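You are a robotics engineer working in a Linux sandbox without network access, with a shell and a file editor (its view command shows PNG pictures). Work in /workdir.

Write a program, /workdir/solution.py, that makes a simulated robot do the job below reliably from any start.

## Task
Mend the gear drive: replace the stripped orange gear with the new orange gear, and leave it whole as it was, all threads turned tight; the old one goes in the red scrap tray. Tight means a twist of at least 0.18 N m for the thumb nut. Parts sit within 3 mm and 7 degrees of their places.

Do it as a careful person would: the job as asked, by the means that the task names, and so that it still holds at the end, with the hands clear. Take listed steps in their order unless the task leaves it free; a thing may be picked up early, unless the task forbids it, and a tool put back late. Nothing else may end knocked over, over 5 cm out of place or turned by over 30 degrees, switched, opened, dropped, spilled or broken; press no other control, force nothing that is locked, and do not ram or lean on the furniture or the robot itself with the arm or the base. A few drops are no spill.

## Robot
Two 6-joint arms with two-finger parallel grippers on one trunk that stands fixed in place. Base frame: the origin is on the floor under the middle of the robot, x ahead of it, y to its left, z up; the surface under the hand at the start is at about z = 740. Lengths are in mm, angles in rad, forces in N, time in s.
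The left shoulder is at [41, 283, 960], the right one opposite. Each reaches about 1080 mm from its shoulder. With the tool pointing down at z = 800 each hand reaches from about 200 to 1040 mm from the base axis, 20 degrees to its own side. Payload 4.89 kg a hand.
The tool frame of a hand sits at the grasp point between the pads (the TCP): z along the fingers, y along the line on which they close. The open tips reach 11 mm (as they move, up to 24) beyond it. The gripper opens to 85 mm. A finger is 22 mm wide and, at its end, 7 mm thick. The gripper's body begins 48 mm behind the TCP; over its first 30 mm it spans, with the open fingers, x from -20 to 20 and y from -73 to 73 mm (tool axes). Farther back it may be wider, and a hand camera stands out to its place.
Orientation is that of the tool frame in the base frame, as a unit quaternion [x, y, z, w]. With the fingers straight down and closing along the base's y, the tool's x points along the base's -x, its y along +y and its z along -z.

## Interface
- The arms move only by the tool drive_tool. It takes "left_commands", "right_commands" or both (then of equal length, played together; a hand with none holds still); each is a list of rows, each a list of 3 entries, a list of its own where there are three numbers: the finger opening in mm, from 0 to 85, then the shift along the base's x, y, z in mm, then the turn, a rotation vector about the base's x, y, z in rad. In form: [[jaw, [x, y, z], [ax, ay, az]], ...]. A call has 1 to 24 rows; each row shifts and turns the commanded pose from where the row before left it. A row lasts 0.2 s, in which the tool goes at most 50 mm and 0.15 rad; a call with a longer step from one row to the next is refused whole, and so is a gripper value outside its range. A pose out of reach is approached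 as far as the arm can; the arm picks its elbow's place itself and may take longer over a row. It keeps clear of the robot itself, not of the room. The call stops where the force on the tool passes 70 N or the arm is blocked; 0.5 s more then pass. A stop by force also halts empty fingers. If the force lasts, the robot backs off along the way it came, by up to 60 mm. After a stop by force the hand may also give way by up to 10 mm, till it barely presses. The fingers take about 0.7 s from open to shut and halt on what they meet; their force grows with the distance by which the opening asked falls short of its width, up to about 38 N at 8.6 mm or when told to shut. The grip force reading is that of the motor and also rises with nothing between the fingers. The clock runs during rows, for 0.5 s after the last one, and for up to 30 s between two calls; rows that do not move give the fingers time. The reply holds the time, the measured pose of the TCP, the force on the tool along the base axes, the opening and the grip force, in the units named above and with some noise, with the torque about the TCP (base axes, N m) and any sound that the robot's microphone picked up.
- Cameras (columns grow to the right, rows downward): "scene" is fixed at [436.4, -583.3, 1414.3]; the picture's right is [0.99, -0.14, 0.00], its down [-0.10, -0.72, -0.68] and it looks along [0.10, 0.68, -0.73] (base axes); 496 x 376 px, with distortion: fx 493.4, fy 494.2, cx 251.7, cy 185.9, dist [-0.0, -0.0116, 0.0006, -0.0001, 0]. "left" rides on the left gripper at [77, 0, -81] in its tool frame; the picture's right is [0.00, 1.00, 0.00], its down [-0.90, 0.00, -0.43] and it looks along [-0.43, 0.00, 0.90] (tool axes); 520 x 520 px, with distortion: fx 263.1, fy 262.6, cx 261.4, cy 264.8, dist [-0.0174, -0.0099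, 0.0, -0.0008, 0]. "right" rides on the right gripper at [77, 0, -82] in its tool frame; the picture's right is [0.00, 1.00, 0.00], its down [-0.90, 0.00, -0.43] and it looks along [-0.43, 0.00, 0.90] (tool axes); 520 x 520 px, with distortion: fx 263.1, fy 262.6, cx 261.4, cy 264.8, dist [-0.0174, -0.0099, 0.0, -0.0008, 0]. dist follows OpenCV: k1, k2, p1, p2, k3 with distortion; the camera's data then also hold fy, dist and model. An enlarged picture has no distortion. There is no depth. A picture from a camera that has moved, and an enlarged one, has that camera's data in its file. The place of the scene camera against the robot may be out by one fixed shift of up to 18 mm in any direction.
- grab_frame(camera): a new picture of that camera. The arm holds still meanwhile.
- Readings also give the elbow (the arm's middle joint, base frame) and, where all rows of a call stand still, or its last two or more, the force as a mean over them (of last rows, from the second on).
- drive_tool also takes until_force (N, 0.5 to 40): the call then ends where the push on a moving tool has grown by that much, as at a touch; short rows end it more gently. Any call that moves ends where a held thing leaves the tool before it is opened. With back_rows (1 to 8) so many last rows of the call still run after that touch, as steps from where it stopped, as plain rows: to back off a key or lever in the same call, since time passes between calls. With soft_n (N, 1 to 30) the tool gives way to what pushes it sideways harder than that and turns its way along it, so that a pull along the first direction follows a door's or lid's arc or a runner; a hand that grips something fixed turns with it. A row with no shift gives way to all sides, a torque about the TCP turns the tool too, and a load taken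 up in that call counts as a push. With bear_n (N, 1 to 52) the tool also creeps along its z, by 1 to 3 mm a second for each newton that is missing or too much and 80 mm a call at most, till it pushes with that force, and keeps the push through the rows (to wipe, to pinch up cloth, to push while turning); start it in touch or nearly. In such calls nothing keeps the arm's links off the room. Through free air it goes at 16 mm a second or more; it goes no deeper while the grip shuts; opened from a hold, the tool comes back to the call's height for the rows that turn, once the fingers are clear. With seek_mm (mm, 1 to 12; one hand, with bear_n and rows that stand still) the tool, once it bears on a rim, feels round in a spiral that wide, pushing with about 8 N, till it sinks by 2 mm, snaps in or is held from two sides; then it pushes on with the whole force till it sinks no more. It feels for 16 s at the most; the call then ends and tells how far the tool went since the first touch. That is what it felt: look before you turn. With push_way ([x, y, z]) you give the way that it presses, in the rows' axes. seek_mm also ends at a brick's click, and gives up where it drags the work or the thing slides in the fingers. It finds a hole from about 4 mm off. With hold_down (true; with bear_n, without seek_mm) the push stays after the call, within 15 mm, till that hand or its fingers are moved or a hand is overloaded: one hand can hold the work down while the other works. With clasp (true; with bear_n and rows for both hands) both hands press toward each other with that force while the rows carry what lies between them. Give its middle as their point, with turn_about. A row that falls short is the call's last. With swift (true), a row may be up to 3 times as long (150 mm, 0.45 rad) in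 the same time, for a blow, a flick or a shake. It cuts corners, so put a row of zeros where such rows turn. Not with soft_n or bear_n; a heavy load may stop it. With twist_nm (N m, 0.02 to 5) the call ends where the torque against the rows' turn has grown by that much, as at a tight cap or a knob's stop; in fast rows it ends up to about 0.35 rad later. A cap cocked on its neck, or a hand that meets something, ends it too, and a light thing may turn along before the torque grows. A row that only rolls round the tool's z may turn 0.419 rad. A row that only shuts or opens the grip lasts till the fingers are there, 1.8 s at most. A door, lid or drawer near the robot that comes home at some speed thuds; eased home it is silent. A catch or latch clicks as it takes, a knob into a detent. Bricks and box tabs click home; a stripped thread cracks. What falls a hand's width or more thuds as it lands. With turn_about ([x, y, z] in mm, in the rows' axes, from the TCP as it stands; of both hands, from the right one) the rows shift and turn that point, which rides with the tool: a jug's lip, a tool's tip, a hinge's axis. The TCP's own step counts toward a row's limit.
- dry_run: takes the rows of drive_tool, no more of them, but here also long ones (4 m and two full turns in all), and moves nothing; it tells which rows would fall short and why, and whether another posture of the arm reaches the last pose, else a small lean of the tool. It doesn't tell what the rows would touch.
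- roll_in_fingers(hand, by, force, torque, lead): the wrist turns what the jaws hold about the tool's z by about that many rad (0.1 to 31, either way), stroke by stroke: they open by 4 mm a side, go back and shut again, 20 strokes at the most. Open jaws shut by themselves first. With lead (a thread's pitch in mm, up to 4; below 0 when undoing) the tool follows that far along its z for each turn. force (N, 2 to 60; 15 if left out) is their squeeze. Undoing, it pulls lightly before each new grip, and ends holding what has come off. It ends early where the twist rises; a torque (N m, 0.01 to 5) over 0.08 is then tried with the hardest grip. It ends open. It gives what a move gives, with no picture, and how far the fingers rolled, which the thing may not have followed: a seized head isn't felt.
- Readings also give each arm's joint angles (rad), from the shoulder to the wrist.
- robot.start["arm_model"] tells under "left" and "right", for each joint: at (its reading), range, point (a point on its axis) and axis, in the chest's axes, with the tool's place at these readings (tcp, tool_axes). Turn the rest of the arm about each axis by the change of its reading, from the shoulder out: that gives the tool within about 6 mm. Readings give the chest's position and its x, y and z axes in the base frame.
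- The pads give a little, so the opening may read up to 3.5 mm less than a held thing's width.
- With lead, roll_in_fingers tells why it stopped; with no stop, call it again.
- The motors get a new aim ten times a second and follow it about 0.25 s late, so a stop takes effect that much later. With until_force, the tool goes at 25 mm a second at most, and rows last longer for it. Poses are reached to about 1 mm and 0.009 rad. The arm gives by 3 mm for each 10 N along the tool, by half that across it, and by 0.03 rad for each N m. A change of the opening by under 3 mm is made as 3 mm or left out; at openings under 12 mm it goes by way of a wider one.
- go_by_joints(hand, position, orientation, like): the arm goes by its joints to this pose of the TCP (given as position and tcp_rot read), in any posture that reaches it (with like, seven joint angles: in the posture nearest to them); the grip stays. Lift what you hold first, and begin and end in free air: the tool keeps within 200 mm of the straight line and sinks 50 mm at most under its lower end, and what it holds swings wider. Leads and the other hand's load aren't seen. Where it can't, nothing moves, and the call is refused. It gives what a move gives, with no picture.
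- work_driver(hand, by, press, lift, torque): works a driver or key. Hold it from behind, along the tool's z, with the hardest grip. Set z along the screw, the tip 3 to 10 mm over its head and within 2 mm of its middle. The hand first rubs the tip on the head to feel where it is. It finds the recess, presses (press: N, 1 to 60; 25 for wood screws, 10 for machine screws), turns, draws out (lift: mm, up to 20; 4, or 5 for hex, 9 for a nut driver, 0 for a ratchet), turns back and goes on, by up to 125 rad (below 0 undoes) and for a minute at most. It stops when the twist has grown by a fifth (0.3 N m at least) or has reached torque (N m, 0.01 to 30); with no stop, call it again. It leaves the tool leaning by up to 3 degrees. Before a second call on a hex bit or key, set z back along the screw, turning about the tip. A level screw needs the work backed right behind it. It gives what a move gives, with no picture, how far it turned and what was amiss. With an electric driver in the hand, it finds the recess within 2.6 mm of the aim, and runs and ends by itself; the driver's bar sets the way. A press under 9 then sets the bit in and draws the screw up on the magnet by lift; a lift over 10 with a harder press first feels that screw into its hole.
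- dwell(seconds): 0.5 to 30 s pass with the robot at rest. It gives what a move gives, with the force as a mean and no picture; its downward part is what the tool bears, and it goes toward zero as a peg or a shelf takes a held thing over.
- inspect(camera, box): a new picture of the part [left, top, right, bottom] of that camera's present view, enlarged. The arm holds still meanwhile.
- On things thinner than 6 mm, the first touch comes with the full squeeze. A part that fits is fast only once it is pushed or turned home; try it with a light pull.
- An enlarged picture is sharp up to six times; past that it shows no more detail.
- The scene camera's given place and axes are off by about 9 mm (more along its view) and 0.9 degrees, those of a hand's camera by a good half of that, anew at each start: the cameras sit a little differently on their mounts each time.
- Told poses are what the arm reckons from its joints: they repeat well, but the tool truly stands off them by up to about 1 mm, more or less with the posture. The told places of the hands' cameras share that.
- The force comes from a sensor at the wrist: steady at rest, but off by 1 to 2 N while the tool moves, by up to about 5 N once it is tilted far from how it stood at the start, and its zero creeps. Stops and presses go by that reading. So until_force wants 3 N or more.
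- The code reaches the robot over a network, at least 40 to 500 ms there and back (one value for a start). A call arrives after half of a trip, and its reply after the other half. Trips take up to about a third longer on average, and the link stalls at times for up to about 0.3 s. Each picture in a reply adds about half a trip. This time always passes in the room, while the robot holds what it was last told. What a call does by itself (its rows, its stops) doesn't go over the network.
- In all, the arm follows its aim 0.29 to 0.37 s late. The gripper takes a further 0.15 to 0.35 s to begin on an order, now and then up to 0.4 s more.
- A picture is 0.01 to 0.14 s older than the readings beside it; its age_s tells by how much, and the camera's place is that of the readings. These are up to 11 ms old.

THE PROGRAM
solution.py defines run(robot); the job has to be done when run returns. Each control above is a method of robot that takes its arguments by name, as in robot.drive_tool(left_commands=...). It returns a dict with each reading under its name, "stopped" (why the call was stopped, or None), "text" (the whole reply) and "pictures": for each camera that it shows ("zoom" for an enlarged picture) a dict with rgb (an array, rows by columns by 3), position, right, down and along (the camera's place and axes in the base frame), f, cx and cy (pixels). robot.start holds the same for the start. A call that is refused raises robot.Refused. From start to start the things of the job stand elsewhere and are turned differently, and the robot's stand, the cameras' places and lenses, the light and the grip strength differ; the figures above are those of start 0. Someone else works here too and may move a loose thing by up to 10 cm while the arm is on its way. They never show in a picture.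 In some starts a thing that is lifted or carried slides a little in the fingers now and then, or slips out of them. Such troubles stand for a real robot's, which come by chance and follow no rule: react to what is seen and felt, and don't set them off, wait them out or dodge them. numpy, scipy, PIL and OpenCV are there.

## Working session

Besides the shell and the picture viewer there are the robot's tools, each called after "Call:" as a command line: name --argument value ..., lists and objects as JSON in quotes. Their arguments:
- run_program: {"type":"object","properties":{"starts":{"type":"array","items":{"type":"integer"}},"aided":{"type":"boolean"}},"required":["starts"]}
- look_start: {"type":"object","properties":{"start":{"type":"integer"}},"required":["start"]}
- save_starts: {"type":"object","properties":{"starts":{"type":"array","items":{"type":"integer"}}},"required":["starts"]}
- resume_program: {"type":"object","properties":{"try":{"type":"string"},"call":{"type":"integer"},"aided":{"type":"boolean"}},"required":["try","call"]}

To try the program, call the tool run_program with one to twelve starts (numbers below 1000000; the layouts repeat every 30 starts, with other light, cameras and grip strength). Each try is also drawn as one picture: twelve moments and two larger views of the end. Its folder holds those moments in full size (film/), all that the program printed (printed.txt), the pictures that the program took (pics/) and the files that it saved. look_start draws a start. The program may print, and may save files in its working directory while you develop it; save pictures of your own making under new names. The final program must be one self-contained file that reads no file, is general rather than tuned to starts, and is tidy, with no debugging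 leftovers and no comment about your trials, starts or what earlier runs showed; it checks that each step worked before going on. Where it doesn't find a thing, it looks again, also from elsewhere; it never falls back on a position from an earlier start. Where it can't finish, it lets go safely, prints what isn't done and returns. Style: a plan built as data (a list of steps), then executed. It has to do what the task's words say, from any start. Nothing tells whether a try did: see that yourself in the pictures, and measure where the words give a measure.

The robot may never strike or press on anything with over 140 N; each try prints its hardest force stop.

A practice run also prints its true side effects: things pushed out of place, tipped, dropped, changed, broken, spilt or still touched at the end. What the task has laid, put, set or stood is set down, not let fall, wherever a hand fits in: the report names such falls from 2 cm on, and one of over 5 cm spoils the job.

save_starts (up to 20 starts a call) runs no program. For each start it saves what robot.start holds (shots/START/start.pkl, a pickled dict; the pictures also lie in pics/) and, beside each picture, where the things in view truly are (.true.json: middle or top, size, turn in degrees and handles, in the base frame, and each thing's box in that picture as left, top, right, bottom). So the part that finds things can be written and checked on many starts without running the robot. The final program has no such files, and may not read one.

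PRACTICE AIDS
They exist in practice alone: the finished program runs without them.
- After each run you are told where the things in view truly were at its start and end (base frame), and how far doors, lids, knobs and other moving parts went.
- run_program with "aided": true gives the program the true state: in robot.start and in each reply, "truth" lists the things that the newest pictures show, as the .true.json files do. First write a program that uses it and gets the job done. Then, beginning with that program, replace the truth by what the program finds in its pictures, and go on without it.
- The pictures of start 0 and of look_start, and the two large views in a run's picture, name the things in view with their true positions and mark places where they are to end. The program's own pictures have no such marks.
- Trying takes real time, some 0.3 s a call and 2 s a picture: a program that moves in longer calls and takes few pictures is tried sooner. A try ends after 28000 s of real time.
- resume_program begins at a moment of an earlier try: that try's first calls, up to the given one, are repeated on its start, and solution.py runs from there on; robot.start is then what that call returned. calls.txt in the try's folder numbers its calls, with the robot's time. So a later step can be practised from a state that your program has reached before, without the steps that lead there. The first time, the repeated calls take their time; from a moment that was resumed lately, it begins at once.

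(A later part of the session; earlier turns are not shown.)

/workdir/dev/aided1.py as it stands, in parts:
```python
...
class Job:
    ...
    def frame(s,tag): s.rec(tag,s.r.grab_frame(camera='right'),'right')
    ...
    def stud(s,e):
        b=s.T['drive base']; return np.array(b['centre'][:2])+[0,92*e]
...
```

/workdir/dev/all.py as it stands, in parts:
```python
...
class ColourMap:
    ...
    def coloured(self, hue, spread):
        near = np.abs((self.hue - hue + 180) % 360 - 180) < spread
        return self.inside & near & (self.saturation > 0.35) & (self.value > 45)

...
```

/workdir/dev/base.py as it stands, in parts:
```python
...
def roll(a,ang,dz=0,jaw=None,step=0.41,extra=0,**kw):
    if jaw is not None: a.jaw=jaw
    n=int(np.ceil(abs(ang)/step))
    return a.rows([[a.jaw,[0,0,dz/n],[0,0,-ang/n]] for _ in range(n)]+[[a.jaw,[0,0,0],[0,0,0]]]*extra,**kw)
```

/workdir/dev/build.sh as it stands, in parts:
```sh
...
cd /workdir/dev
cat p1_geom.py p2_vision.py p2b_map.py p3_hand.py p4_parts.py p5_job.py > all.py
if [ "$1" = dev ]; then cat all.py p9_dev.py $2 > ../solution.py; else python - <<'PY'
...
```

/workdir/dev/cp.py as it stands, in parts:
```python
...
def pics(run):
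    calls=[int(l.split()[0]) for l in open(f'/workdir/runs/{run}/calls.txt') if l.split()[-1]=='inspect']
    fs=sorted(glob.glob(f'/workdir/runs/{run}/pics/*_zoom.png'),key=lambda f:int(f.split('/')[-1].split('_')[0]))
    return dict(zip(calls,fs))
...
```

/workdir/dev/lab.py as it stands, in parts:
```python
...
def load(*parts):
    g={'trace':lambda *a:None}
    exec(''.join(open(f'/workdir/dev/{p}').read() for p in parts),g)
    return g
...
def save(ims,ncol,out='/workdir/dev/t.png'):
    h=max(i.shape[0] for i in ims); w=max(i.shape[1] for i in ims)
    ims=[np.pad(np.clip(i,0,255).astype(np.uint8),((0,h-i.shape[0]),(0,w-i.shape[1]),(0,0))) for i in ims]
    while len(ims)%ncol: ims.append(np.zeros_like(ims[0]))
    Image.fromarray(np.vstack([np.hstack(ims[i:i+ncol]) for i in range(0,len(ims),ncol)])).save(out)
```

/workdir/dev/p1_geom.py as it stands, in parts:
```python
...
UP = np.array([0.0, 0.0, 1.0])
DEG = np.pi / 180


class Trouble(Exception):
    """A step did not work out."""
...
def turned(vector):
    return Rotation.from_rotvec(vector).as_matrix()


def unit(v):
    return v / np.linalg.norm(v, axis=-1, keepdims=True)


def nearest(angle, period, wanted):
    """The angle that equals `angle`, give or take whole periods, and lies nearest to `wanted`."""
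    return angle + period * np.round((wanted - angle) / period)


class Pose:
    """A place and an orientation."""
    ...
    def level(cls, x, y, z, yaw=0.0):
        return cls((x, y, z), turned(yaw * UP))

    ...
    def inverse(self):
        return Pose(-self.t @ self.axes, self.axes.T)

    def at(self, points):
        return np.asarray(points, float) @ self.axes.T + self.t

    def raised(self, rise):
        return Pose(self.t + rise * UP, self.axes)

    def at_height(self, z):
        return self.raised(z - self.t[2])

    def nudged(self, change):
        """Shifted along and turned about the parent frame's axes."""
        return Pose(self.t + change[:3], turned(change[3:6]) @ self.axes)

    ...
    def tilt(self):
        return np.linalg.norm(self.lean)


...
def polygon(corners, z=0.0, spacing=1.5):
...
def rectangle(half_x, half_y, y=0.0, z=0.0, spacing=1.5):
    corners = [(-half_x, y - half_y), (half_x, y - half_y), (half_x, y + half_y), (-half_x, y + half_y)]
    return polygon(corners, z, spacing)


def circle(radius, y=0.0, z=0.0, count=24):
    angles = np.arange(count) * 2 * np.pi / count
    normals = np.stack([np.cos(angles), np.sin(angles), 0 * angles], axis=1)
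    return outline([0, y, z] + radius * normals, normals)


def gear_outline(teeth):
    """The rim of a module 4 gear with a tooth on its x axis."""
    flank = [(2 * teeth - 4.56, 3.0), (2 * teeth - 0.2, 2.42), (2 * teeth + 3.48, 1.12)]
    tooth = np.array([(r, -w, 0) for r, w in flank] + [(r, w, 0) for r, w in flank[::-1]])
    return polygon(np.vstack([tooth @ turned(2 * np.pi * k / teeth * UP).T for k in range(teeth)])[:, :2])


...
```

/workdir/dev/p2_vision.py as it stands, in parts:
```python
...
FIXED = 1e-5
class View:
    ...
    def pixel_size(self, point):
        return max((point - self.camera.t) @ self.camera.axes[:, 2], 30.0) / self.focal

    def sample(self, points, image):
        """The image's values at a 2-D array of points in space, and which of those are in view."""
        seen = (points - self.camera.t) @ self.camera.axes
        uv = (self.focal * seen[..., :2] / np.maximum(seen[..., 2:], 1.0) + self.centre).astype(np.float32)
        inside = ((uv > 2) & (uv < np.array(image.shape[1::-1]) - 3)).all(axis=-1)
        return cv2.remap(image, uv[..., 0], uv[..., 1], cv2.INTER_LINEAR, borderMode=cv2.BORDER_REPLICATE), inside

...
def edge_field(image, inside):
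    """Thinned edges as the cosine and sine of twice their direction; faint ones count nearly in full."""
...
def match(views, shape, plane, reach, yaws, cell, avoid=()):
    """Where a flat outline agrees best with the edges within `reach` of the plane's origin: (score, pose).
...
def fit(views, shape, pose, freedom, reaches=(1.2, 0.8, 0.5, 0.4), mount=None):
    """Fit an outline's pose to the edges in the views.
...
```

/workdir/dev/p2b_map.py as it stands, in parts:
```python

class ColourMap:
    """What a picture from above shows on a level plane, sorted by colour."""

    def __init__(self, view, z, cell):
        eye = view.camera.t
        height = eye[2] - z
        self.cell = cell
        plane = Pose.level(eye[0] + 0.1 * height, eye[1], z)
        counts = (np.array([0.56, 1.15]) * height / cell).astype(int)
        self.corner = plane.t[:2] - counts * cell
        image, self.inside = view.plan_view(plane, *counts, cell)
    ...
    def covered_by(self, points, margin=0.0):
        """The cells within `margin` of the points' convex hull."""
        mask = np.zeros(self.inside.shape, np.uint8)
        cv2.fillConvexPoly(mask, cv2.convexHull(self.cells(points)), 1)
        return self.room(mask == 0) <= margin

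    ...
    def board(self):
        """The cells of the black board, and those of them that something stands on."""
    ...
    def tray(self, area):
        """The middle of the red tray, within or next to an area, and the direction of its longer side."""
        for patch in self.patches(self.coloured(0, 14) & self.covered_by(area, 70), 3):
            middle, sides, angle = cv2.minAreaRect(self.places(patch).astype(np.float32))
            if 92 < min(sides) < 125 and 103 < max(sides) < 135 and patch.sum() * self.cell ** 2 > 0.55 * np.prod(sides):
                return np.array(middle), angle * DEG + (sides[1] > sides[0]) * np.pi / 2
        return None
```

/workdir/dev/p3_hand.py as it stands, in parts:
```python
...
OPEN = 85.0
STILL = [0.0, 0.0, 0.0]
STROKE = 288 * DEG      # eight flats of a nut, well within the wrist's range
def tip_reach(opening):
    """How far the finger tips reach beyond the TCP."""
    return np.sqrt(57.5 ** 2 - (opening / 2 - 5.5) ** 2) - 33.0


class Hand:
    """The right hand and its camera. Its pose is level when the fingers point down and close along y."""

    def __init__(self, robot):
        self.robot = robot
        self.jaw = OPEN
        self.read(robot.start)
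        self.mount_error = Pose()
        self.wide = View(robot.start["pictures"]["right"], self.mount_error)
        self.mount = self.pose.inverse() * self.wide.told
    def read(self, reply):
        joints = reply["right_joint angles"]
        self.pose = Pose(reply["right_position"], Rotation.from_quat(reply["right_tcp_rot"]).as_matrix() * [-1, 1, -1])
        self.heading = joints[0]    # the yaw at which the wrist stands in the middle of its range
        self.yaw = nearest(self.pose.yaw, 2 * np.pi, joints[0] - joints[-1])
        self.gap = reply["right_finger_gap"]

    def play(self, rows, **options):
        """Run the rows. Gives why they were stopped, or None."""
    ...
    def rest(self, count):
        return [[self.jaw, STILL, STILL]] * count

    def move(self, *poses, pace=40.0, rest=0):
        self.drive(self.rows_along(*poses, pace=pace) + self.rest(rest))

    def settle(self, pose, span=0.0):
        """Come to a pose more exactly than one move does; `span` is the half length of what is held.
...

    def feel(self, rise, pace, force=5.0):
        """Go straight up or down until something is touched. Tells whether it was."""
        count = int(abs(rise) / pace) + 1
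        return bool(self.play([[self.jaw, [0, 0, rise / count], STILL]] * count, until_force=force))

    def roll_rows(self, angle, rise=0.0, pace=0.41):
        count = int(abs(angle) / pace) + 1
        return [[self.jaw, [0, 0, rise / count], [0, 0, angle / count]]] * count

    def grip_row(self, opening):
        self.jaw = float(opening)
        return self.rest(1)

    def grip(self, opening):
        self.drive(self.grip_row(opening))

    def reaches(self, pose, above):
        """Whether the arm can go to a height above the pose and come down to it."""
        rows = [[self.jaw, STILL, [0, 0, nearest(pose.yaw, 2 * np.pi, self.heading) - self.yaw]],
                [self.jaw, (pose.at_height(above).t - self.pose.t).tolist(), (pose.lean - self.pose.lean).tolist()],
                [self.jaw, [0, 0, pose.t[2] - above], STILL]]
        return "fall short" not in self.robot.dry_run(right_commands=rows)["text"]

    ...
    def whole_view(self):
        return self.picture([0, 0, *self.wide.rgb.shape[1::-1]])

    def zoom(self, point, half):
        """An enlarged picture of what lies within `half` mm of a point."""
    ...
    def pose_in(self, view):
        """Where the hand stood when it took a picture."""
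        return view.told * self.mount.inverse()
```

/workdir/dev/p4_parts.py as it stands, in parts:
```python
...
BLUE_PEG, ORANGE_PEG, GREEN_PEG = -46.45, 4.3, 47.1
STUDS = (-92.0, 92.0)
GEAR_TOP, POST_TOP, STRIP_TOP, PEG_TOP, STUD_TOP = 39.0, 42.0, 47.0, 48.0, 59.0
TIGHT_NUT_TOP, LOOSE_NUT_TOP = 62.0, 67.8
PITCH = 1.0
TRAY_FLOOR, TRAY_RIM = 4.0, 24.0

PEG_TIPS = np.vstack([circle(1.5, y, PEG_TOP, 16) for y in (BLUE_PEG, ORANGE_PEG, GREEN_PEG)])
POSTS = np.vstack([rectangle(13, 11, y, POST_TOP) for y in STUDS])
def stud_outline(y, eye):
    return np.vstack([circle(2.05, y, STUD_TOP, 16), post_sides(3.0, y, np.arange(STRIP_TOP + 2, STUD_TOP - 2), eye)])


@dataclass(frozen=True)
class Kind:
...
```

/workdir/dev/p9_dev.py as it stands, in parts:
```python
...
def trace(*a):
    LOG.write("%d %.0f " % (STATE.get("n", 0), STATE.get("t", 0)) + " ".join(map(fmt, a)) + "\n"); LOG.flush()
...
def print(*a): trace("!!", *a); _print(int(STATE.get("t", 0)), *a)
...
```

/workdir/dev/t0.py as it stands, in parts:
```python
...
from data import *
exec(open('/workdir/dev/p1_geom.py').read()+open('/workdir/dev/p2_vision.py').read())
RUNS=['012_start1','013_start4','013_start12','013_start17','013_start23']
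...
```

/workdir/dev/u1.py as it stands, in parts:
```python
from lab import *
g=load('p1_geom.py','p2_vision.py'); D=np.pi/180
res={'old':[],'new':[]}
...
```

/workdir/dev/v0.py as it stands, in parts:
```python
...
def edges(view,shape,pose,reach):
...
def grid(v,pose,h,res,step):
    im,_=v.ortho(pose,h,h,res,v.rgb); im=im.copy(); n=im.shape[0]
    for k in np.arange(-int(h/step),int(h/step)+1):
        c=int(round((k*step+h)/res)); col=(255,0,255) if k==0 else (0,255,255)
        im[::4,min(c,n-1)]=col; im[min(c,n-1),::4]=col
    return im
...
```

```bash
cd /workdir/dev; mkdir -p v1; cp p*.py v1/; python - <<'PY'
s=open('p1_geom.py').read()
s+='''

def solid_edges(rim, holes, thickness):
    """The edges of a flat part, each point with its place, the normals of the two faces that meet there, and its tangent."""
    faces = []
    for z, way in ((0.0, UP), (-thickness, -UP)):
        for shape, walled in ((rim, 1), (holes, 0)):
            places, normals, tangents = shape.transpose(1, 0, 2)
            faces.append(np.stack([places + z * UP, 0 * places + way, walled * normals, tangents], axis=1))
    return np.vstack(faces)


def facing(edges, eyes):
    """Which edges of a solid lie on a face that is turned toward an eye, or toward each of several."""
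    places = edges[:, 0]
    first, second = (eyes @ edges[:, k].T > (places * edges[:, k]).sum(axis=1) + 1e-3 for k in (1, 2))
    return first | second


def outline_seen(edges, eye):
    places, _, _, tangents = edges[facing(edges, eye)].transpose(1, 0, 2)
    return np.stack([places, unit(np.cross(tangents, places - eye)), tangents], axis=1)


def lattice(xs, ys, zs):
    return np.stack(np.meshgrid(xs, ys, zs), axis=-1).reshape(-1, 3)
'''
open('p1_geom.py','w').write(s)

s=open('p2_vision.py').read()
s+='''

def darkness(image):
    """1 where an image is dark and grey like the board and the nuts, 0 where it is light or coloured."""
    value = image.max(axis=-1)
    return ((value < 150) & (np.ptp(image, axis=-1) < 0.35 * value + 4)).astype(np.float32)


class Clues:
    """The edges and the dark areas of some views, at a scale of `cell` mm, for trying many poses of a part."""

    def __init__(self, views, kind, place, cell):
        self.kind, self.layers = kind, []
        self.edges = kind.edges[::max(1, round(len(kind.edges) * cell / 240))].astype(np.float32)
        for view in views:
            scale = min(1.0, view.pixel_size(place) / cell)
            image = cv2.GaussianBlur(cv2.resize(view.rgb, None, fx=scale, fy=scale, interpolation=cv2.INTER_AREA), (0, 0), 0.7)
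            field = edge_field(image, np.ones(image.shape[:2], bool)).astype(np.float32)
            alike = darkness(image) if kind.dark else 1 - darkness(image)
            self.layers.append((view.camera, np.float32(view.focal * scale), ((view.centre + 0.5) * scale - 0.5).astype(np.float32),
                                cv2.GaussianBlur(field, (0, 0), 1.2) * 3.0, cv2.GaussianBlur(alike, (0, 0), 1.0)))

    def scores(self, places, axes):
        """How well the part agrees with the views in each of many poses."""
        return np.concatenate([self.score_batch(places[k:k + 500], axes[k:k + 500]) for k in range(0, len(places), 500)])

    def score_batch(self, places, axes):
        agreement = length = likeness = 0
        for camera, focal, centre, field, alike in self.layers:
            turn = (camera.axes.T @ axes).astype(np.float32).transpose(1, 0, 2)
            shift = ((places - camera.t) @ camera.axes).astype(np.float32).T[..., None]

            def project(points, image):
                x, y, z = turn @ points.T.astype(np.float32) + shift
                u, v = x / z, y / z
                return u, v, cv2.remap(image, focal * u + centre[0], focal * v + centre[1], cv2.INTER_LINEAR)

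            u, v, found = project(self.edges[:, 0], field)
            x, y, z = turn @ self.edges[:, 3].T
            du, dv = x - u * z, y - v * z
            size = np.sqrt(du * du + dv * dv) + 1e-6
            shown = facing(self.edges, -(turn * shift).sum(axis=0))
            agreement += (shown * (found[..., 0] * (dv * dv - du * du) - 2 * found[..., 1] * du * dv) / size).sum(axis=1)
            length += (shown * size).sum(axis=1)
            likeness += project(self.kind.core, alike)[2].mean(axis=1) / len(self.layers)
        return likeness * agreement / np.sqrt((length + 1) * len(self.layers) * len(self.edges) / 2)


def hunt(views, kind, places, axes, chance):
    """The pose of a part, at any tilt, that agrees best with the views: (score, pose).

    The best of the many poses given are improved by random steps, on an ever finer scale.
    """
    middle = places.mean(axis=0)
    half_x, half_y = kind.rim[:, 0, :2].max(axis=0)
    for cell, count, rounds in ((1.8, 600, 4), (1.1, 200, 6), (0.7, 50, 8), (0.45, 12, 10)):
        clues = Clues(views, kind, middle, cell)
        scores = clues.scores(places, axes)
        best = np.argsort(-scores)[:count]
        places, axes, scores = places[best], axes[best], scores[best]
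        for _ in range(rounds):
            steps = chance.standard_t(2, (count, 30, 6)) * (chance.random((count, 30, 6)) < 0.6)
            steps *= cell * np.array([0.6, 0.6 * half_y / half_x, 1.5, 1.5 / half_y, 1.2 / half_x, 0.6 / half_y])
            steps[:, :3, 5] += np.pi
            new_places = places[:, None] + steps[..., :3] @ axes.transpose(0, 2, 1)
            new_axes = axes[:, None] @ turned(steps[..., 3:].reshape(-1, 3)).reshape(count, -1, 3, 3)
            new_scores = clues.scores(new_places.reshape(-1, 3), new_axes.reshape(-1, 3, 3)).reshape(count, -1)
            better = np.flatnonzero(new_scores.max(axis=1) > scores)
            pick = better, new_scores[better].argmax(axis=1)
            places[better], axes[better], scores[better] = new_places[pick], new_axes[pick], new_scores[pick]
    return scores.max(), Pose(places[scores.argmax()], axes[scores.argmax()])
'''
open('p2_vision.py','w').write(s)

s=open('p4_parts.py').read()
a=s.index('@dataclass(frozen=True)')
s=s[:a]+'''def drive_blocks():
    """What stays on the board while the drive is apart, as the tops of blocks in the drive's frame."""
    boxes = [(52, 65, 0, 6), (25, 118, 0, 6), (42, 108, 0, 9), *((13, 11, y, POST_TOP) for y in STUDS)]
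    discs = [(29.5, BLUE_PEG, GEAR_TOP), (21.5, GREEN_PEG, GEAR_TOP), (9, ORANGE_PEG, 30),
             *((3, y, PEG_TOP) for y in (BLUE_PEG, ORANGE_PEG, GREEN_PEG)), *((3, y, STUD_TOP) for y in STUDS)]
    motor = lattice([-21, 46], [36, 58], [28])
    return [rectangle(*box)[:, 0] for box in boxes] + [circle(*disc)[:, 0] for disc in discs] + [motor]


class Kind:
    """What a sort of part looks like and how it is gripped. Its frame sits in the middle of its top face."""

    def __init__(self, rim, holes, thickness, period, width, closing, least_score, least_support, cell, dark=False):
        self.rim, self.thickness = rim, thickness
        self.period = period                # the turn after which it looks the same
        self.width = width                  # between the fingers
        self.closing = closing              # a direction in which they close well, as an angle from its x axis
        self.least_score, self.least_support = least_score, least_support
        self.cell = cell                    # of the plan view in which it is matched
        self.dark = dark
        self.outline = np.vstack([rim, holes])
        self.edges = solid_edges(rim, holes, thickness)
        self.points = self.edges[:, 0]
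        self.radius = np.linalg.norm(rim[:, 0], axis=1).max()
        self.span = np.abs(holes[:, 0, 1]).max() - holes[:, 0, 0].max()     # from its middle to its outer holes
        self.core = rim[::len(rim) // 16, 0] * [0.6, 0.9 if self.span > 1 else 0.6, 0] - thickness / 2 * UP

    def yaws(self, cell, spread=np.inf):
        """The turns to try in a match, up to `spread` to either side."""
        spread = min(spread, self.period / 2)
        return np.linspace(-spread, spread, int(spread * self.radius / cell) + 2)

    def holds(self):
        """Places and directions for closing the fingers on it, and whether that is by its faces."""
        angles = np.arange(self.closing % self.period, np.pi - 1e-6, self.period)
        for y in np.linspace(-self.span, self.span, 9 if self.span > 1 else 1):
            for across in [np.array([np.cos(angle), np.sin(angle), 0]) for angle in angles] + [UP]:
                yield np.array([0, y, -self.thickness / 2]), across, across is UP

    def face_up(self, pose):
        """The pose, or the equal one that has the other face on top."""
        return pose if pose.axes[2, 2] >= 0 else self.flipped(pose)

    def flipped(self, pose):
        return pose * Pose(-self.thickness * UP, turned([0, np.pi, 0]))


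NEW_GEAR = Kind(gear_outline(12), circle(3.5), thickness=9.0, period=30 * DEG, width=53.5, closing=15 * DEG,
                least_score=0.45, least_support=0.65, cell=0.4)
OLD_GEAR = Kind(gear_outline(12), circle(3.5), thickness=9.0, period=30 * DEG, width=55.0, closing=0.0,
                least_score=0.28, least_support=0.55, cell=0.4)
NUT = Kind(polygon([(14 * np.cos(k * 36 * DEG), 14 * np.sin(k * 36 * DEG)) for k in range(10)]), circle(3.33, count=36),
           thickness=15.0, period=36 * DEG, width=26.5, closing=94.5 * DEG,
           least_score=0.42, least_support=0.6, cell=0.35, dark=True)
STRIP = Kind(rectangle(10, 106, spacing=3), np.vstack([circle(3.75, y) for y in (*STUDS, BLUE_PEG, ORANGE_PEG, GREEN_PEG)]),
             thickness=5.0, period=360 * DEG, width=20.0, closing=0.0, least_score=0.55, least_support=0.6, cell=0.6)


@dataclass
class Part:
    name: str
    kind: Kind
    along: float            # its place along the drive
    home_top: float         # its top when it is fitted, above the board
    rest_top: float         # its top when it is merely put on its peg or stud
    pose: Pose = None       # where it was last seen lying, or where it was lost


def looks_right(views, kind, pose):
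    """Whether what lies there has the part's colour. Only the stripped gear has brown stubs beside its teeth."""
    shades, steps = [], [0.0]
    for view in views:
        colours, inside = view.sample(pose.at(kind.core[None]), view.smooth)
        shades += darkness(colours)[inside].tolist()
        colours, inside = view.sample(pose.at(circle(17.2, count=216)[None, :, 0]), view.smooth)
        if inside.all():
            shade = np.log(colours[0].sum(axis=1) + 1)
            sharp = 1.5 * (np.roll(shade, 1) - np.roll(shade, -1)) - 0.5 * (np.roll(shade, 3) - np.roll(shade, -3))
            steps.append(np.sort(np.abs(sharp))[-9])
    trace("looks", np.mean(shades), max(steps))
    if kind in (NEW_GEAR, OLD_GEAR) and (max(steps) > 0.18) != (kind is OLD_GEAR):
        return False
    return bool(shades) and (np.mean(shades) > 0.5) == kind.dark


def locate(views, kind, guess, reach, rises=(0.0,), spread=np.inf):
    """The pose of a part that lies much as in a guess, or None. `rises` are the heights to try, counted from it."""
    yaws = kind.yaws(kind.cell, spread)
    if kind is STRIP:
        yaws = np.r_[yaws, yaws + np.pi]
    score, pose = max((match(views, kind.outline, guess * Pose((0, 0, rise)), reach, yaws, kind.cell) for rise in rises),
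                      key=lambda found: found[0])
    pose, support, _ = fit(views, kind.outline, pose, [3, 3, 3, 0.06, 0.06, 0.1], (2.0, 1.2, 0.8, 0.5, 0.4))
    trace("locate", kind, score, support, pose)
    return pose if score > kind.least_score and support > kind.least_support else None
'''
open('p4_parts.py','w').write(s)

s=open('p3_hand.py').read()
s=s.replace('''class Hand:
''','''def hand_points(width, margin):
    """Points all over the hand, and over what its fingers sweep as they close by `margin` on a thing."""
    tip, outer = -tip_reach(width), width / 2 + margin
    fingers = [lattice(np.linspace(-11, 11, 6), np.linspace(width / 2 + 1, outer + thickness, 5), [tip + height])
               for height, thickness in ((0, 7), (10, 8), (20, 10), (35, 20))]
    body = lattice(np.linspace(-20, 20, 7), np.linspace(-outer - 32, outer + 32, 21), [46])
    camera = lattice(np.linspace(-102, -52, 7), np.linspace(-25, 25, 7), [64])
    wrist = [circle(45, z=z, count=12)[:, 0] for z in (90, 150, 220, 300)]
    return np.vstack([*fingers, *(finger * [1, -1, 1] for finger in fingers), body, camera, *wrist])


class Hand:
''')
s=s.replace('''        self.gap = reply["right_finger_gap"]
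''','''        self.gap = reply["right_finger_gap"]
        self.twist = reply["right_moment"][2]
''')
old=s[s.index('    def feel(self'):s.index('    def roll_rows')]
s=s.replace(old,'''    def feel(self, way, pace, force=5.0, direction=UP):
        """Go straight up or down until something is touched. Tells whether it was."""
        count = int(abs(way) / pace) + 1
        return bool(self.play([[self.jaw, (direction * way / count).tolist(), STILL]] * count, until_force=force))

''')
s=s.replace('''(pose.lean - self.pose.lean).tolist()],''','''Rotation.from_matrix(turned(pose.lean) @ turned(-self.pose.lean)).as_rotvec().tolist()],''')
open('p3_hand.py','w').write(s)
PY
grep -n "reaches" -A6 p3_hand.py | head -12
```

```text
108:    def reaches(self, pose, above):
109-        """Whether the arm can go to a height above the pose and come down to it."""
110-        rows = [[self.jaw, STILL, [0, 0, nearest(pose.yaw, 2 * np.pi, self.heading) - self.yaw]],
111-                [self.jaw, (pose.at_height(above).t - self.pose.t).tolist(), Rotation.from_matrix(turned(pose.lean) @ turned(-self.pose.lean)).as_rotvec().tolist()],
112-                [self.jaw, [0, 0, pose.t[2] - above], STILL]]
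113-        return "fall short" not in self.robot.dry_run(right_commands=rows)["text"]
114-
```

```bash
cd /workdir/dev; python - <<'PY'
s=open('p3_hand.py').read()
old=s[s.index('        rows = [[self.jaw, STILL, [0, 0, nearest(pose.yaw'):s.index('        return "fall short"')]
s=s.replace(old,'''        swing = (nearest(pose.yaw, 2 * np.pi, self.heading) - self.yaw) * UP
        tip = Rotation.from_matrix(pose.axes @ (turned(swing) @ self.pose.axes).T).as_rotvec()
        rows = [[self.jaw, STILL, swing.tolist()],
                [self.jaw, (pose.at_height(above).t - self.pose.t).tolist(), tip.tolist()],
                [self.jaw, [0, 0, pose.t[2] - above], STILL]]
''')
open('p3_hand.py','w').write(s)

s=open('p4_parts.py').read()
s+='''

def tumbles(kind, near, ground, chance, count=240000):
    """Random places and orientations in which a part that fell near a pose may have come to rest on the ground."""
    roll = np.where(chance.random(count) < 0.2, np.pi / 2, chance.normal(0, 28 * DEG, count))
    yaw, pitch, spin = chance.uniform(-np.pi, np.pi, count), np.zeros(count), chance.uniform(-np.pi, np.pi, count)
    if kind is STRIP:
        yaw, pitch, spin = near.yaw + 0.2 * chance.standard_t(2, count), chance.normal(0, 7 * DEG, count), pitch
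    axes = Rotation.from_euler("ZXY", np.stack([yaw, pitch, roll], axis=1)).as_matrix() @ turned(spin[:, None] * UP)
    places = np.c_[near.t[:2] + chance.normal(0, 42, (count, 2)).clip(-110, 110), np.zeros(count)]
    corners = kind.points[::len(kind.points) // 40].T
    for batch in np.array_split(np.arange(count), count // 5000):
        points = (axes[batch] @ corners).transpose(0, 2, 1) + places[batch, None]
        resting = (ground(points) - points[..., 2]).max(axis=1)
        lowest = (ground(points).min(axis=1) - points[..., 2].min(axis=1))
        places[batch, 2] = resting + (lowest - resting) * chance.uniform(-1.5, 1, len(batch)).clip(0, 1)
    return places, axes


def grasps(kind, pose, ground):
    """Poses of the hand for gripping a part, best first, each with the width there and the opening to come with.

    `ground(points, margin)` gives the height of the other things under points or within a margin of them.
    """
    body = pose.at(kind.points)
    wanted = min(kind.thickness + 1.8, 12.5)
    overlaps = np.arange(wanted, 1.9, -0.4)
    choices = []
    for place, across, by_faces in kind.holds():
        across = pose.axes @ across
        for follow in (0.0, 0.5, 1.0) if abs(across[2]) > 0.1 else (0.0,):
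            line = unit(across * [1, 1, follow] + 1e-9)
            askew = np.arccos(min(line @ across, 1.0))
            if askew > 50 * DEG or abs(line[2]) > 0.7:
                continue
            for y, lean in ((sign * line, lean * DEG) for sign in (1, -1) for lean in (0, 8, 15, 22, -15)):
                z = unit(UP - y[2] * y)
                frame = Pose(pose.at(place), np.array([np.cross(y, z), y, z]).T @ turned([0, lean, 0]))
                between = frame.inverse().at(body)
                between = between[np.abs(between[:, 0]) < 11]
                left, right = between[:, 1].min(), between[:, 1].max()
                top = min(np.percentile(between[np.abs(between[:, 1] - side) < 0.8, 2], 75) for side in (left, right))
                flush = frame * Pose((0, (left + right) / 2, top + tip_reach(right - left)))
                cost = (frame.tilt / 8 + askew / 15) / DEG + abs(place[1]) / 30 + 3 * by_faces + abs(frame.yaw - 0.1) ** 2 / 4
                for margin in (7.0, 3.0) if abs(frame.yaw) < 2.2 else ():
                    points = flush.at(hand_points(right - left, margin)) - overlaps[:, None, None] * frame.axes[:, 2]
                    clear = (points[..., 2] - ground(points, 0)).min(axis=1) > 0.7
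                    if clear.any():
                        deepest = clear.argmax()
                        crowded = sum((points[deepest, :, 2] < ground(points[deepest], room)).any() for room in (2, 4, 8))
                        choices.append((cost + 0.5 * deepest * 0.4 + 0.8 * crowded + (margin < 7),
                                        flush * Pose((0, 0, -overlaps[deepest])), right - left, right - left + 2 * margin))
    return [choice[1:] for choice in sorted(choices, key=lambda choice: choice[0])]
'''
open('p4_parts.py','w').write(s)

s=open('p2b_map.py').read()
s+='''

class Ground:
    """The heights of the table, the board and the things that are known to stand there, on the cells of a map."""

    def __init__(self, grid, board, floor):
        self.grid, self.widened = grid, {}
        x = grid.corner[0] + grid.cell * np.arange(board.shape[1])
        # Beyond the board's far edge the hand has to keep off the leaflet, which leans away from it.
        beyond = np.clip(2.7 * (x - grid.places(board)[:, 0].max() - 15), 0, 270)
        self.heights = np.where(board, floor, TABLE_TOP + beyond).astype(np.float32)

    def add(self, cells, top):
        self.heights[cells] = np.maximum(self.heights[cells], top)

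    def add_block(self, points):
        self.add(self.grid.covered_by(points), points[:, 2].max())

    def __call__(self, points, margin=0):
        if margin not in self.widened:
            brush = cv2.getStructuringElement(cv2.MORPH_ELLIPSE, (2 * round(margin / self.grid.cell) + 1,) * 2)
            self.widened[margin] = cv2.dilate(self.heights, brush)
        return self.grid.read(self.widened[margin], points)
'''
s=s.replace('''

class ColourMap:''','''

TABLE_TOP = 740.0


class ColourMap:''',1)
open('p2b_map.py','w').write(s)
PY
cat > u2.py <<'PY'
from lab import *
g=load('p1_geom.py','p2_vision.py','p2b_map.py','p3_hand.py','p4_parts.py'); globals().update({k:v for k,v in g.items() if k[0]!='_'})
def fmt(x): return "(%.1f %.1f %.1f y%.1f l%.1f,%.1f)" % (*x.t, x.yaw / DEG, *(x.lean[:2] / DEG))
def draw(v,kind,pose):
    im=v.rgb.clip(0,255).astype(np.uint8).copy()
    e=outline_seen(kind.edges,pose.inverse().at(v.camera.t)); s=v.camera.inverse().at(pose.at(e[:,0]))
    for u in v.focal*s[:,:2]/s[:,2:]+v.centre: cv2.circle(im,(int(round(u[0])),int(round(u[1]))),1,(255,0,255),-1)
    return im
if __name__=='__main__':
    run='017_start33'; floor=747.4
    drive=Pose.level(489.8,-9.6,floor,0.3*DEG)
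    cm=ColourMap(view(g,run,343),floor,2.0); board,taken=cm.board()
    G=Ground(cm,board,floor)
    for b in drive_blocks(): G.add_block(drive.at(b))
    G.add_block(drive.at(NEW_GEAR.points+[0,ORANGE_PEG,GEAR_TOP]))
    P=pics(run); print([c for c in P if 380<c<395])
    views=[view(g,run,c) for c in (354,355,357,358,360,361,374,375)]
    chance=np.random.default_rng(0)
    t=time.time(); places,axes=tumbles(STRIP,Pose.level(490,-10,750),G,chance); print(time.time()-t)
    score,pose=hunt(views,STRIP,places,axes,chance); print(time.time()-t,score,fmt(pose))
    pose,support,_=fit(views,lambda eye:outline_seen(STRIP.edges,eye),pose,[2,2,2,.1,.1,.1]); print(support,fmt(pose))
    pose=STRIP.face_up(pose)
    t=time.time(); gs=grasps(STRIP,pose,G); print(time.time()-t,len(gs))
    for h,w,o in gs[:5]: print(fmt(h),w,o)
    save([draw(v,STRIP,pose) for v in views[:3]],3)
PY
python u2.py
```

```text
[381, 383, 385, 386, 387, 388, 389, 390, 391, 392, 394]
1.0369606018066406
12.1992027759552 0.4079978 (568.6 -0.5 713.1 y-69.7 l-8.6,63.8)
0.38275434243176176 (568.5 0.5 713.9 y-70.2 l-6.5,64.3)
0.8153824806213379 70
(549.7 -19.1 782.7 y11.9 l12.3,2.6) 20.000000018722282 34.00000001872228
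(539.6 -23.5 792.5 y10.2 l15.1,-12.3) 20.000000033408853 34.00000003340885
(540.7 -25.3 801.7 y11.9 l12.3,2.6) 20.000000018722243 34.00000001872225
(534.3 -29.6 814.5 y12.8 l10.6,10.5) 20.000000014438708 34.00000001443871
(543.9 -23.7 797.7 y12.8 l10.6,10.5) 20.000000015662568 34.000000015662565
```

View /workdir/dev/t.png

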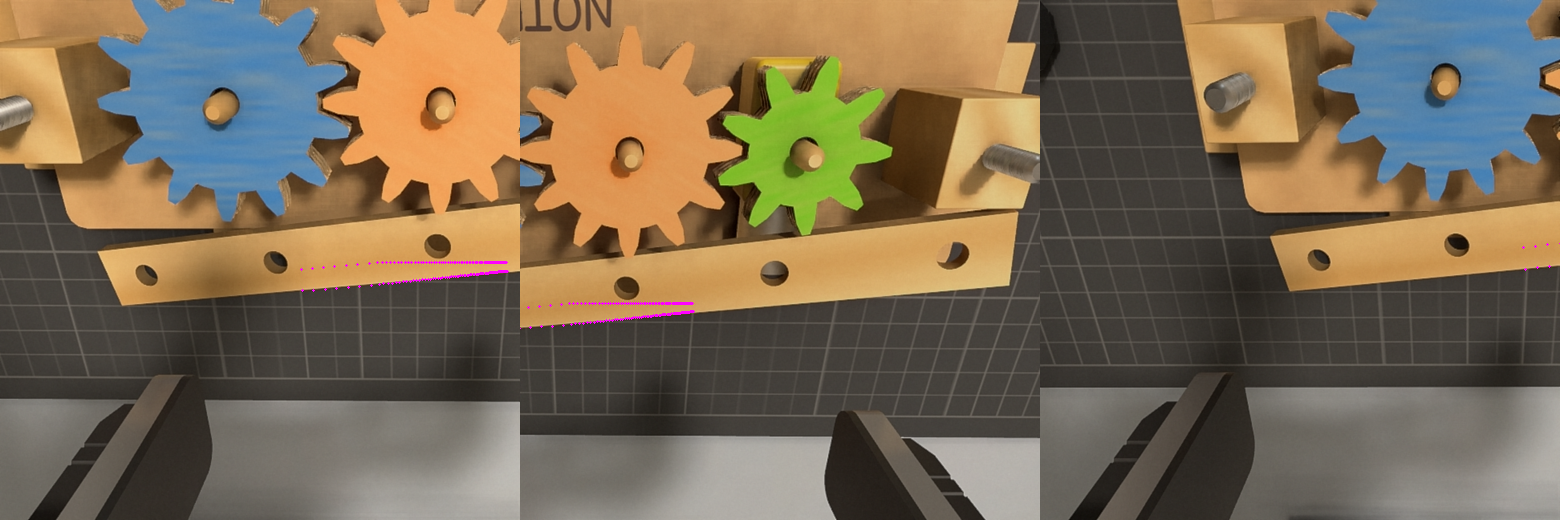

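```bash
cd /workdir/dev; python - <<'PY'
s=open('p2_vision.py').read()
s=s.replace('''        return likeness * agreement / np.sqrt((length + 1) * len(self.layers) * len(self.edges) / 2)
''','''        lowest = (axes[:, 2] @ self.edges[:, 0].T).min(axis=1) + places[:, 2]
        possible = lowest > self.floor - 4
        return possible * likeness * agreement / np.sqrt((length + 1) * len(self.layers) * len(self.edges) / 2)
''')
s=s.replace('''        possible = lowest > self.floor - 4''','''        possible = lowest > TABLE_TOP - 3''')
open('p2_vision.py','w').write(s)
s=open('p2b_map.py').read()
s=s.replace('''TABLE_TOP = 740.0


''','',1)
open('p2b_map.py','w').write(s)
s=open('p1_geom.py').read()
s=s.replace('''DEG = np.pi / 180
''','''DEG = np.pi / 180
TABLE_TOP = 740.0
''',1)
open('p1_geom.py','w').write(s)
PY
cat > p5_job.py <<'PY'


# ---------------------------------------------------------------- the job

BOARD_TOP = 748.0       # roughly, until it has been felt
CARRY = 102.0           # a height of the TCP above the board at which all that is carried clears the drive
OVERVIEW = 352.0
BRISK, GENTLE = 3.6, 1.2    # mm a row: where no touch is expected, and where one is
LOOKOUTS = [(500, -110), (420, -110), (600, -110), (500, -300), (500, 80)]
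TOUR = [(20, -110), (80, 0), (20, 110), (-70, 0)]
LEFT_HAND_REST = np.array([350.0, 520.0, 1100.0])
CALIBRATION_VIEWS = [(0, 0, 250, 0), (15, -90, 112, 0), (15, 90, 112, 0), (0, 0, 102, 1.7), (0, 0, 102, 0), (0, 0, 102, -1.7)]
SEATING_OFFSETS = [(0, 0, 0), (0, 0, 0), (0.9, 0, 0.05), (-0.9, 0, -0.05), (0, 0.9, 0.1), (0, -0.9, -0.1)]
SNUG, TIGHT, PROOF = 0.1, 0.28, 0.24    # N m: to run a nut down, to tighten it, and what it then has to withstand


class Job:
    def __init__(self, robot):
        self.robot = robot
        self.hand = Hand(robot)
        self.chance = np.random.default_rng(0)
        self.floor = BOARD_TOP
        self.parts = {part.name: part for part in (
            Part("first nut", NUT, STUDS[0], TIGHT_NUT_TOP, LOOSE_NUT_TOP),
            Part("second nut", NUT, STUDS[1], TIGHT_NUT_TOP, LOOSE_NUT_TOP),
            Part("strip", STRIP, 0.0, STRIP_TOP, STRIP_TOP),
            Part("old gear", OLD_GEAR, ORANGE_PEG, GEAR_TOP, GEAR_TOP),
            Part("new gear", NEW_GEAR, ORANGE_PEG, GEAR_TOP, GEAR_TOP))}
        self.map = self.board = self.taken = None
        self.drive = self.tray = None
        self.mesh_yaw = 0.0
        self.carried = self.held = None     # the part in the hand, and its pose in the hand's frame
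        self.held_gap = 0.0

    # ---- getting about

    def lowest_point(self):
        """The height of the lowest point of the finger tips and what they hold."""
        hand = self.hand
        points = lattice([-11, 11], [-hand.gap / 2 - 7, hand.gap / 2 + 7], [-tip_reach(hand.gap)])
        if self.carried is not None:
            points = np.vstack([points, self.held.at(self.carried.kind.points)])
        return hand.pose.at(points)[:, 2].min()

    @property
    def carry_height(self):
        return self.floor + max(CARRY, STUD_TOP + 12 + self.hand.pose.t[2] - self.lowest_point())

    def rise(self):
        """Go up to the carrying height; empty fingers are first drawn back the way they point."""
        start = self.hand.pose
        if start.t[2] < self.carry_height - 3:
            way = [start * Pose((0, 0, 20))] if self.carried is None and start.tilt > 4 * DEG else [start]
            self.hand.move(*way, way[0].at_height(max(self.carry_height, way[0].t[2])), pace=20)

    def travel(self, pose, rest=0):
        """Go to a pose, or to the carrying height above it if it is lower."""
        self.rise()
        self.hand.move(pose.at_height(max(pose.t[2], self.carry_height)), rest=rest)
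        self.check_hold()

    def lower(self, way, direction=UP):
        """Come down so far through what should be free air."""
        if self.hand.feel(-way, BRISK, force=6, direction=direction):
            self.check_hold()
            raise Trouble("something is in the way")

    # ---- looking at the board and the drive

    def survey(self):
        """Map the board from above, looking from one place after another, and find the drive if it is not known."""
        known = [] if self.drive is None else [self.drive.t[:2] - (20, 0)]
        for place in known + LOOKOUTS:
            try:
                self.survey_from(place)
                if np.linalg.norm(self.drive.t[:2] - (20, 0) - place) > 40:
                    self.survey_from(self.drive.t[:2] - (20, 0))
                return
            except Trouble as trouble:
                self.check_hold()
                failure = trouble
        raise failure

    def survey_from(self, place):
        self.clear_view()
        self.travel(Pose.level(*place, self.floor + OVERVIEW), rest=1)
        view = self.hand.whole_view()
        colours = ColourMap(view, self.floor, 2.0)
        board, taken = colours.board()
        if self.drive is None:
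            self.drive = self.spot_drive(ColourMap(view, self.floor + GEAR_TOP, 1.5), colours.places(board))
        self.map, self.board, self.taken = colours, board, taken
        self.tray = ColourMap(view, self.floor + TRAY_RIM, 1.5).tray(colours.places(board))
        trace("survey", self)

    def clear_view(self):
        """Have empty fingers open wide on the next move, so that they hide little."""
        self.rise()
        if self.carried is None:
            self.hand.jaw = OPEN

    def spot_drive(self, colours, area):
        """The drive's rough pose, by its blue and green gears."""
        blue, green = (colours.places(colours.coloured(hue, 25) & colours.covered_by(area)) for hue in (212, 90))
        if min(len(blue), len(green)) >= 10:
            blue, green = (np.median(spot, axis=0) for spot in (blue, green))
            if abs(np.linalg.norm(green - blue) - (GREEN_PEG - BLUE_PEG)) < 20:
                return self.drive_between(blue, green)
        raise Trouble("the drive is not in view")

    def drive_between(self, blue, green):
        yaw = np.arctan2(blue[0] - green[0], green[1] - blue[1])
        return Pose.level(*blue[:2], self.floor, yaw) * Pose((0, -BLUE_PEG, 0))

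    def on_drive(self, part):
        """Whether a part was last seen on its peg or studs."""
        return part.pose is not None and part.pose.t[2] > self.floor + 30 and \
            np.linalg.norm(part.pose.t[:2] - self.drive.at([0, part.along, 0])[:2]) < 6

    def look_at_drive(self):
        """Measure the drive's pose and the turn at which the orange gear meshes. Gives the pictures."""
        for attempt, ahead in enumerate((20, 0, 20)):
            if attempt == 2:
                self.drive = None
                self.survey()
            self.clear_view()
            self.travel(Pose.level(*(self.drive.t[:2] + (ahead, 0)), self.floor + 112), rest=3)
            views = [self.hand.zoom(self.drive.at([0, y, POST_TOP]), 44) for y in (-72, 0, 72)]
            if self.measure_drive(views):
                return views
        raise Trouble("the drive cannot be made out")

    def measure_drive(self, views):
        flat = [2, 2, FIXED, FIXED, FIXED, 0.1]
        gears = []
        for teeth, y in ((13, BLUE_PEG), (9, GREEN_PEG)):
            shape = gear_outline(teeth)
            score, pose = match(views, shape, self.drive * Pose((0, y, GEAR_TOP)), 16, np.arange(0, 360 / teeth, 2) * DEG, 0.4)
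            trace("drive gear", teeth, score)
            if score < 0.25:
                return False
            gears.append(fit(views, shape, pose, flat)[0])
        blue, green = gears
        if abs(np.linalg.norm(green.t - blue.t) - (GREEN_PEG - BLUE_PEG)) > 2:
            return False
        fitted = [part for part in self.parts.values() if self.on_drive(part) and part is not self.carried]
        shown = [y for y in STUDS if not any(part.kind is NUT and part.along == y for part in fitted)]
        posts = [] if self.parts["strip"] in fitted else [POSTS]
        drive = fit(views, PEG_TIPS, self.drive_between(blue.t, green.t), [0.6, 0.6, FIXED, FIXED, FIXED, 0.01], (0.9, 0.6, 0.4))[0]
        drive, support, _ = fit(views, lambda eye: np.vstack([PEG_TIPS, *posts, *(stud_outline(y, eye) for y in shown)]),
                                drive, [0.6, 0.6, 0.3, FIXED, FIXED, 0.01], (0.6, 0.4, 0.3))
        trace("drive", drive, support)
        if support < 0.4:
            return False
        self.drive = drive
        # The orange gear meshes with yaw 0 when both neighbours turn a gap toward it, and follows either's turn.
        turns = [-(gear.yaw - drive.yaw - facing - np.pi / teeth) * teeth
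                 for gear, teeth, facing in ((blue, 13, np.pi / 2), (green, 9, -np.pi / 2))]
        self.mesh_yaw = np.angle(np.exp(1j * np.array(turns)).sum()) / 12
        return True

    def look_at_tray(self):
        """Measure the tray from close above."""
        for height in (CARRY, 150, 200):
            if self.tray is None:
                self.survey()
            if self.tray is not None:
                self.clear_view()
                self.travel(Pose.level(self.tray.t[0] + 55, self.tray.t[1], self.floor + height), rest=1)
                self.tray = ColourMap(self.hand.whole_view(), self.floor + TRAY_RIM, 1.0).tray(self.map.places(self.board))
                trace("tray", self.tray)
            if self.tray is not None:
                return
        raise Trouble("the scrap tray is nowhere to be seen")

    def in_tray(self, part):
        if self.tray is None:
            return False
        corners = self.tray.inverse().at(part.pose.at(part.kind.points))
        return (np.abs(corners[:, :2]) < TRAY_HALF).all() and corners[:, 2].mean() < -6

    def ground(self, leave_out):
        """The heights of all that is known to stand about, but for one part."""
        ground = Ground(self.map, self.board, self.floor)
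        if self.tray is not None:
            inner, outer = (self.map.covered_by(self.tray.at(rectangle(*TRAY_HALF + extra)[:, 0])) for extra in (-7, 2))
            ground.add(outer, self.floor + TRAY_FLOOR)
            ground.add(outer & ~inner, self.floor + TRAY_RIM)
        for block in drive_blocks():
            ground.add_block(self.drive.at(block))
        for part in self.others(leave_out):
            ground.add_block(part.pose.at(part.kind.points))
        return ground

    def others(self, part):
        return [other for other in self.parts.values() if other is not part and other.pose is not None]

    # ---- finding parts

    def views_of(self, kind, pose, reach):
        if kind is STRIP:
            return [self.hand.zoom(pose.at([0, y, 0]), 56 + reach) for y in (-53, 53)]
        return [self.hand.zoom(pose.t, kind.radius + reach)]

    def look_closely(self, part, guess, reach=20.0, rises=(0.0,)):
        """Look from just above a guess for a part that lies level. Tells whether it is there, and notes its pose."""
        kind = part.kind
        self.clear_view()
        self.travel(Pose.level(*guess.t[:2], self.carry_height), rest=3)
        views = self.views_of(kind, guess, reach)
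        pose = locate(views, kind, Pose.level(*guess.t, guess.yaw), reach, rises, 8 * DEG if kind is STRIP else np.inf)
        if pose is None or pose.tilt > 4 * DEG or not looks_right(views, kind, pose):
            return False
        if abs(pose.t[2] - guess.t[2]) < 1.5:
            pose = fit(views, kind.outline, Pose.level(*pose.t[:2], guess.t[2], pose.yaw), [2, 2, FIXED, FIXED, FIXED, 0.1])[0]
        part.pose = pose
        return True

    def search_board(self, part, rises, aside=(0, 0)):
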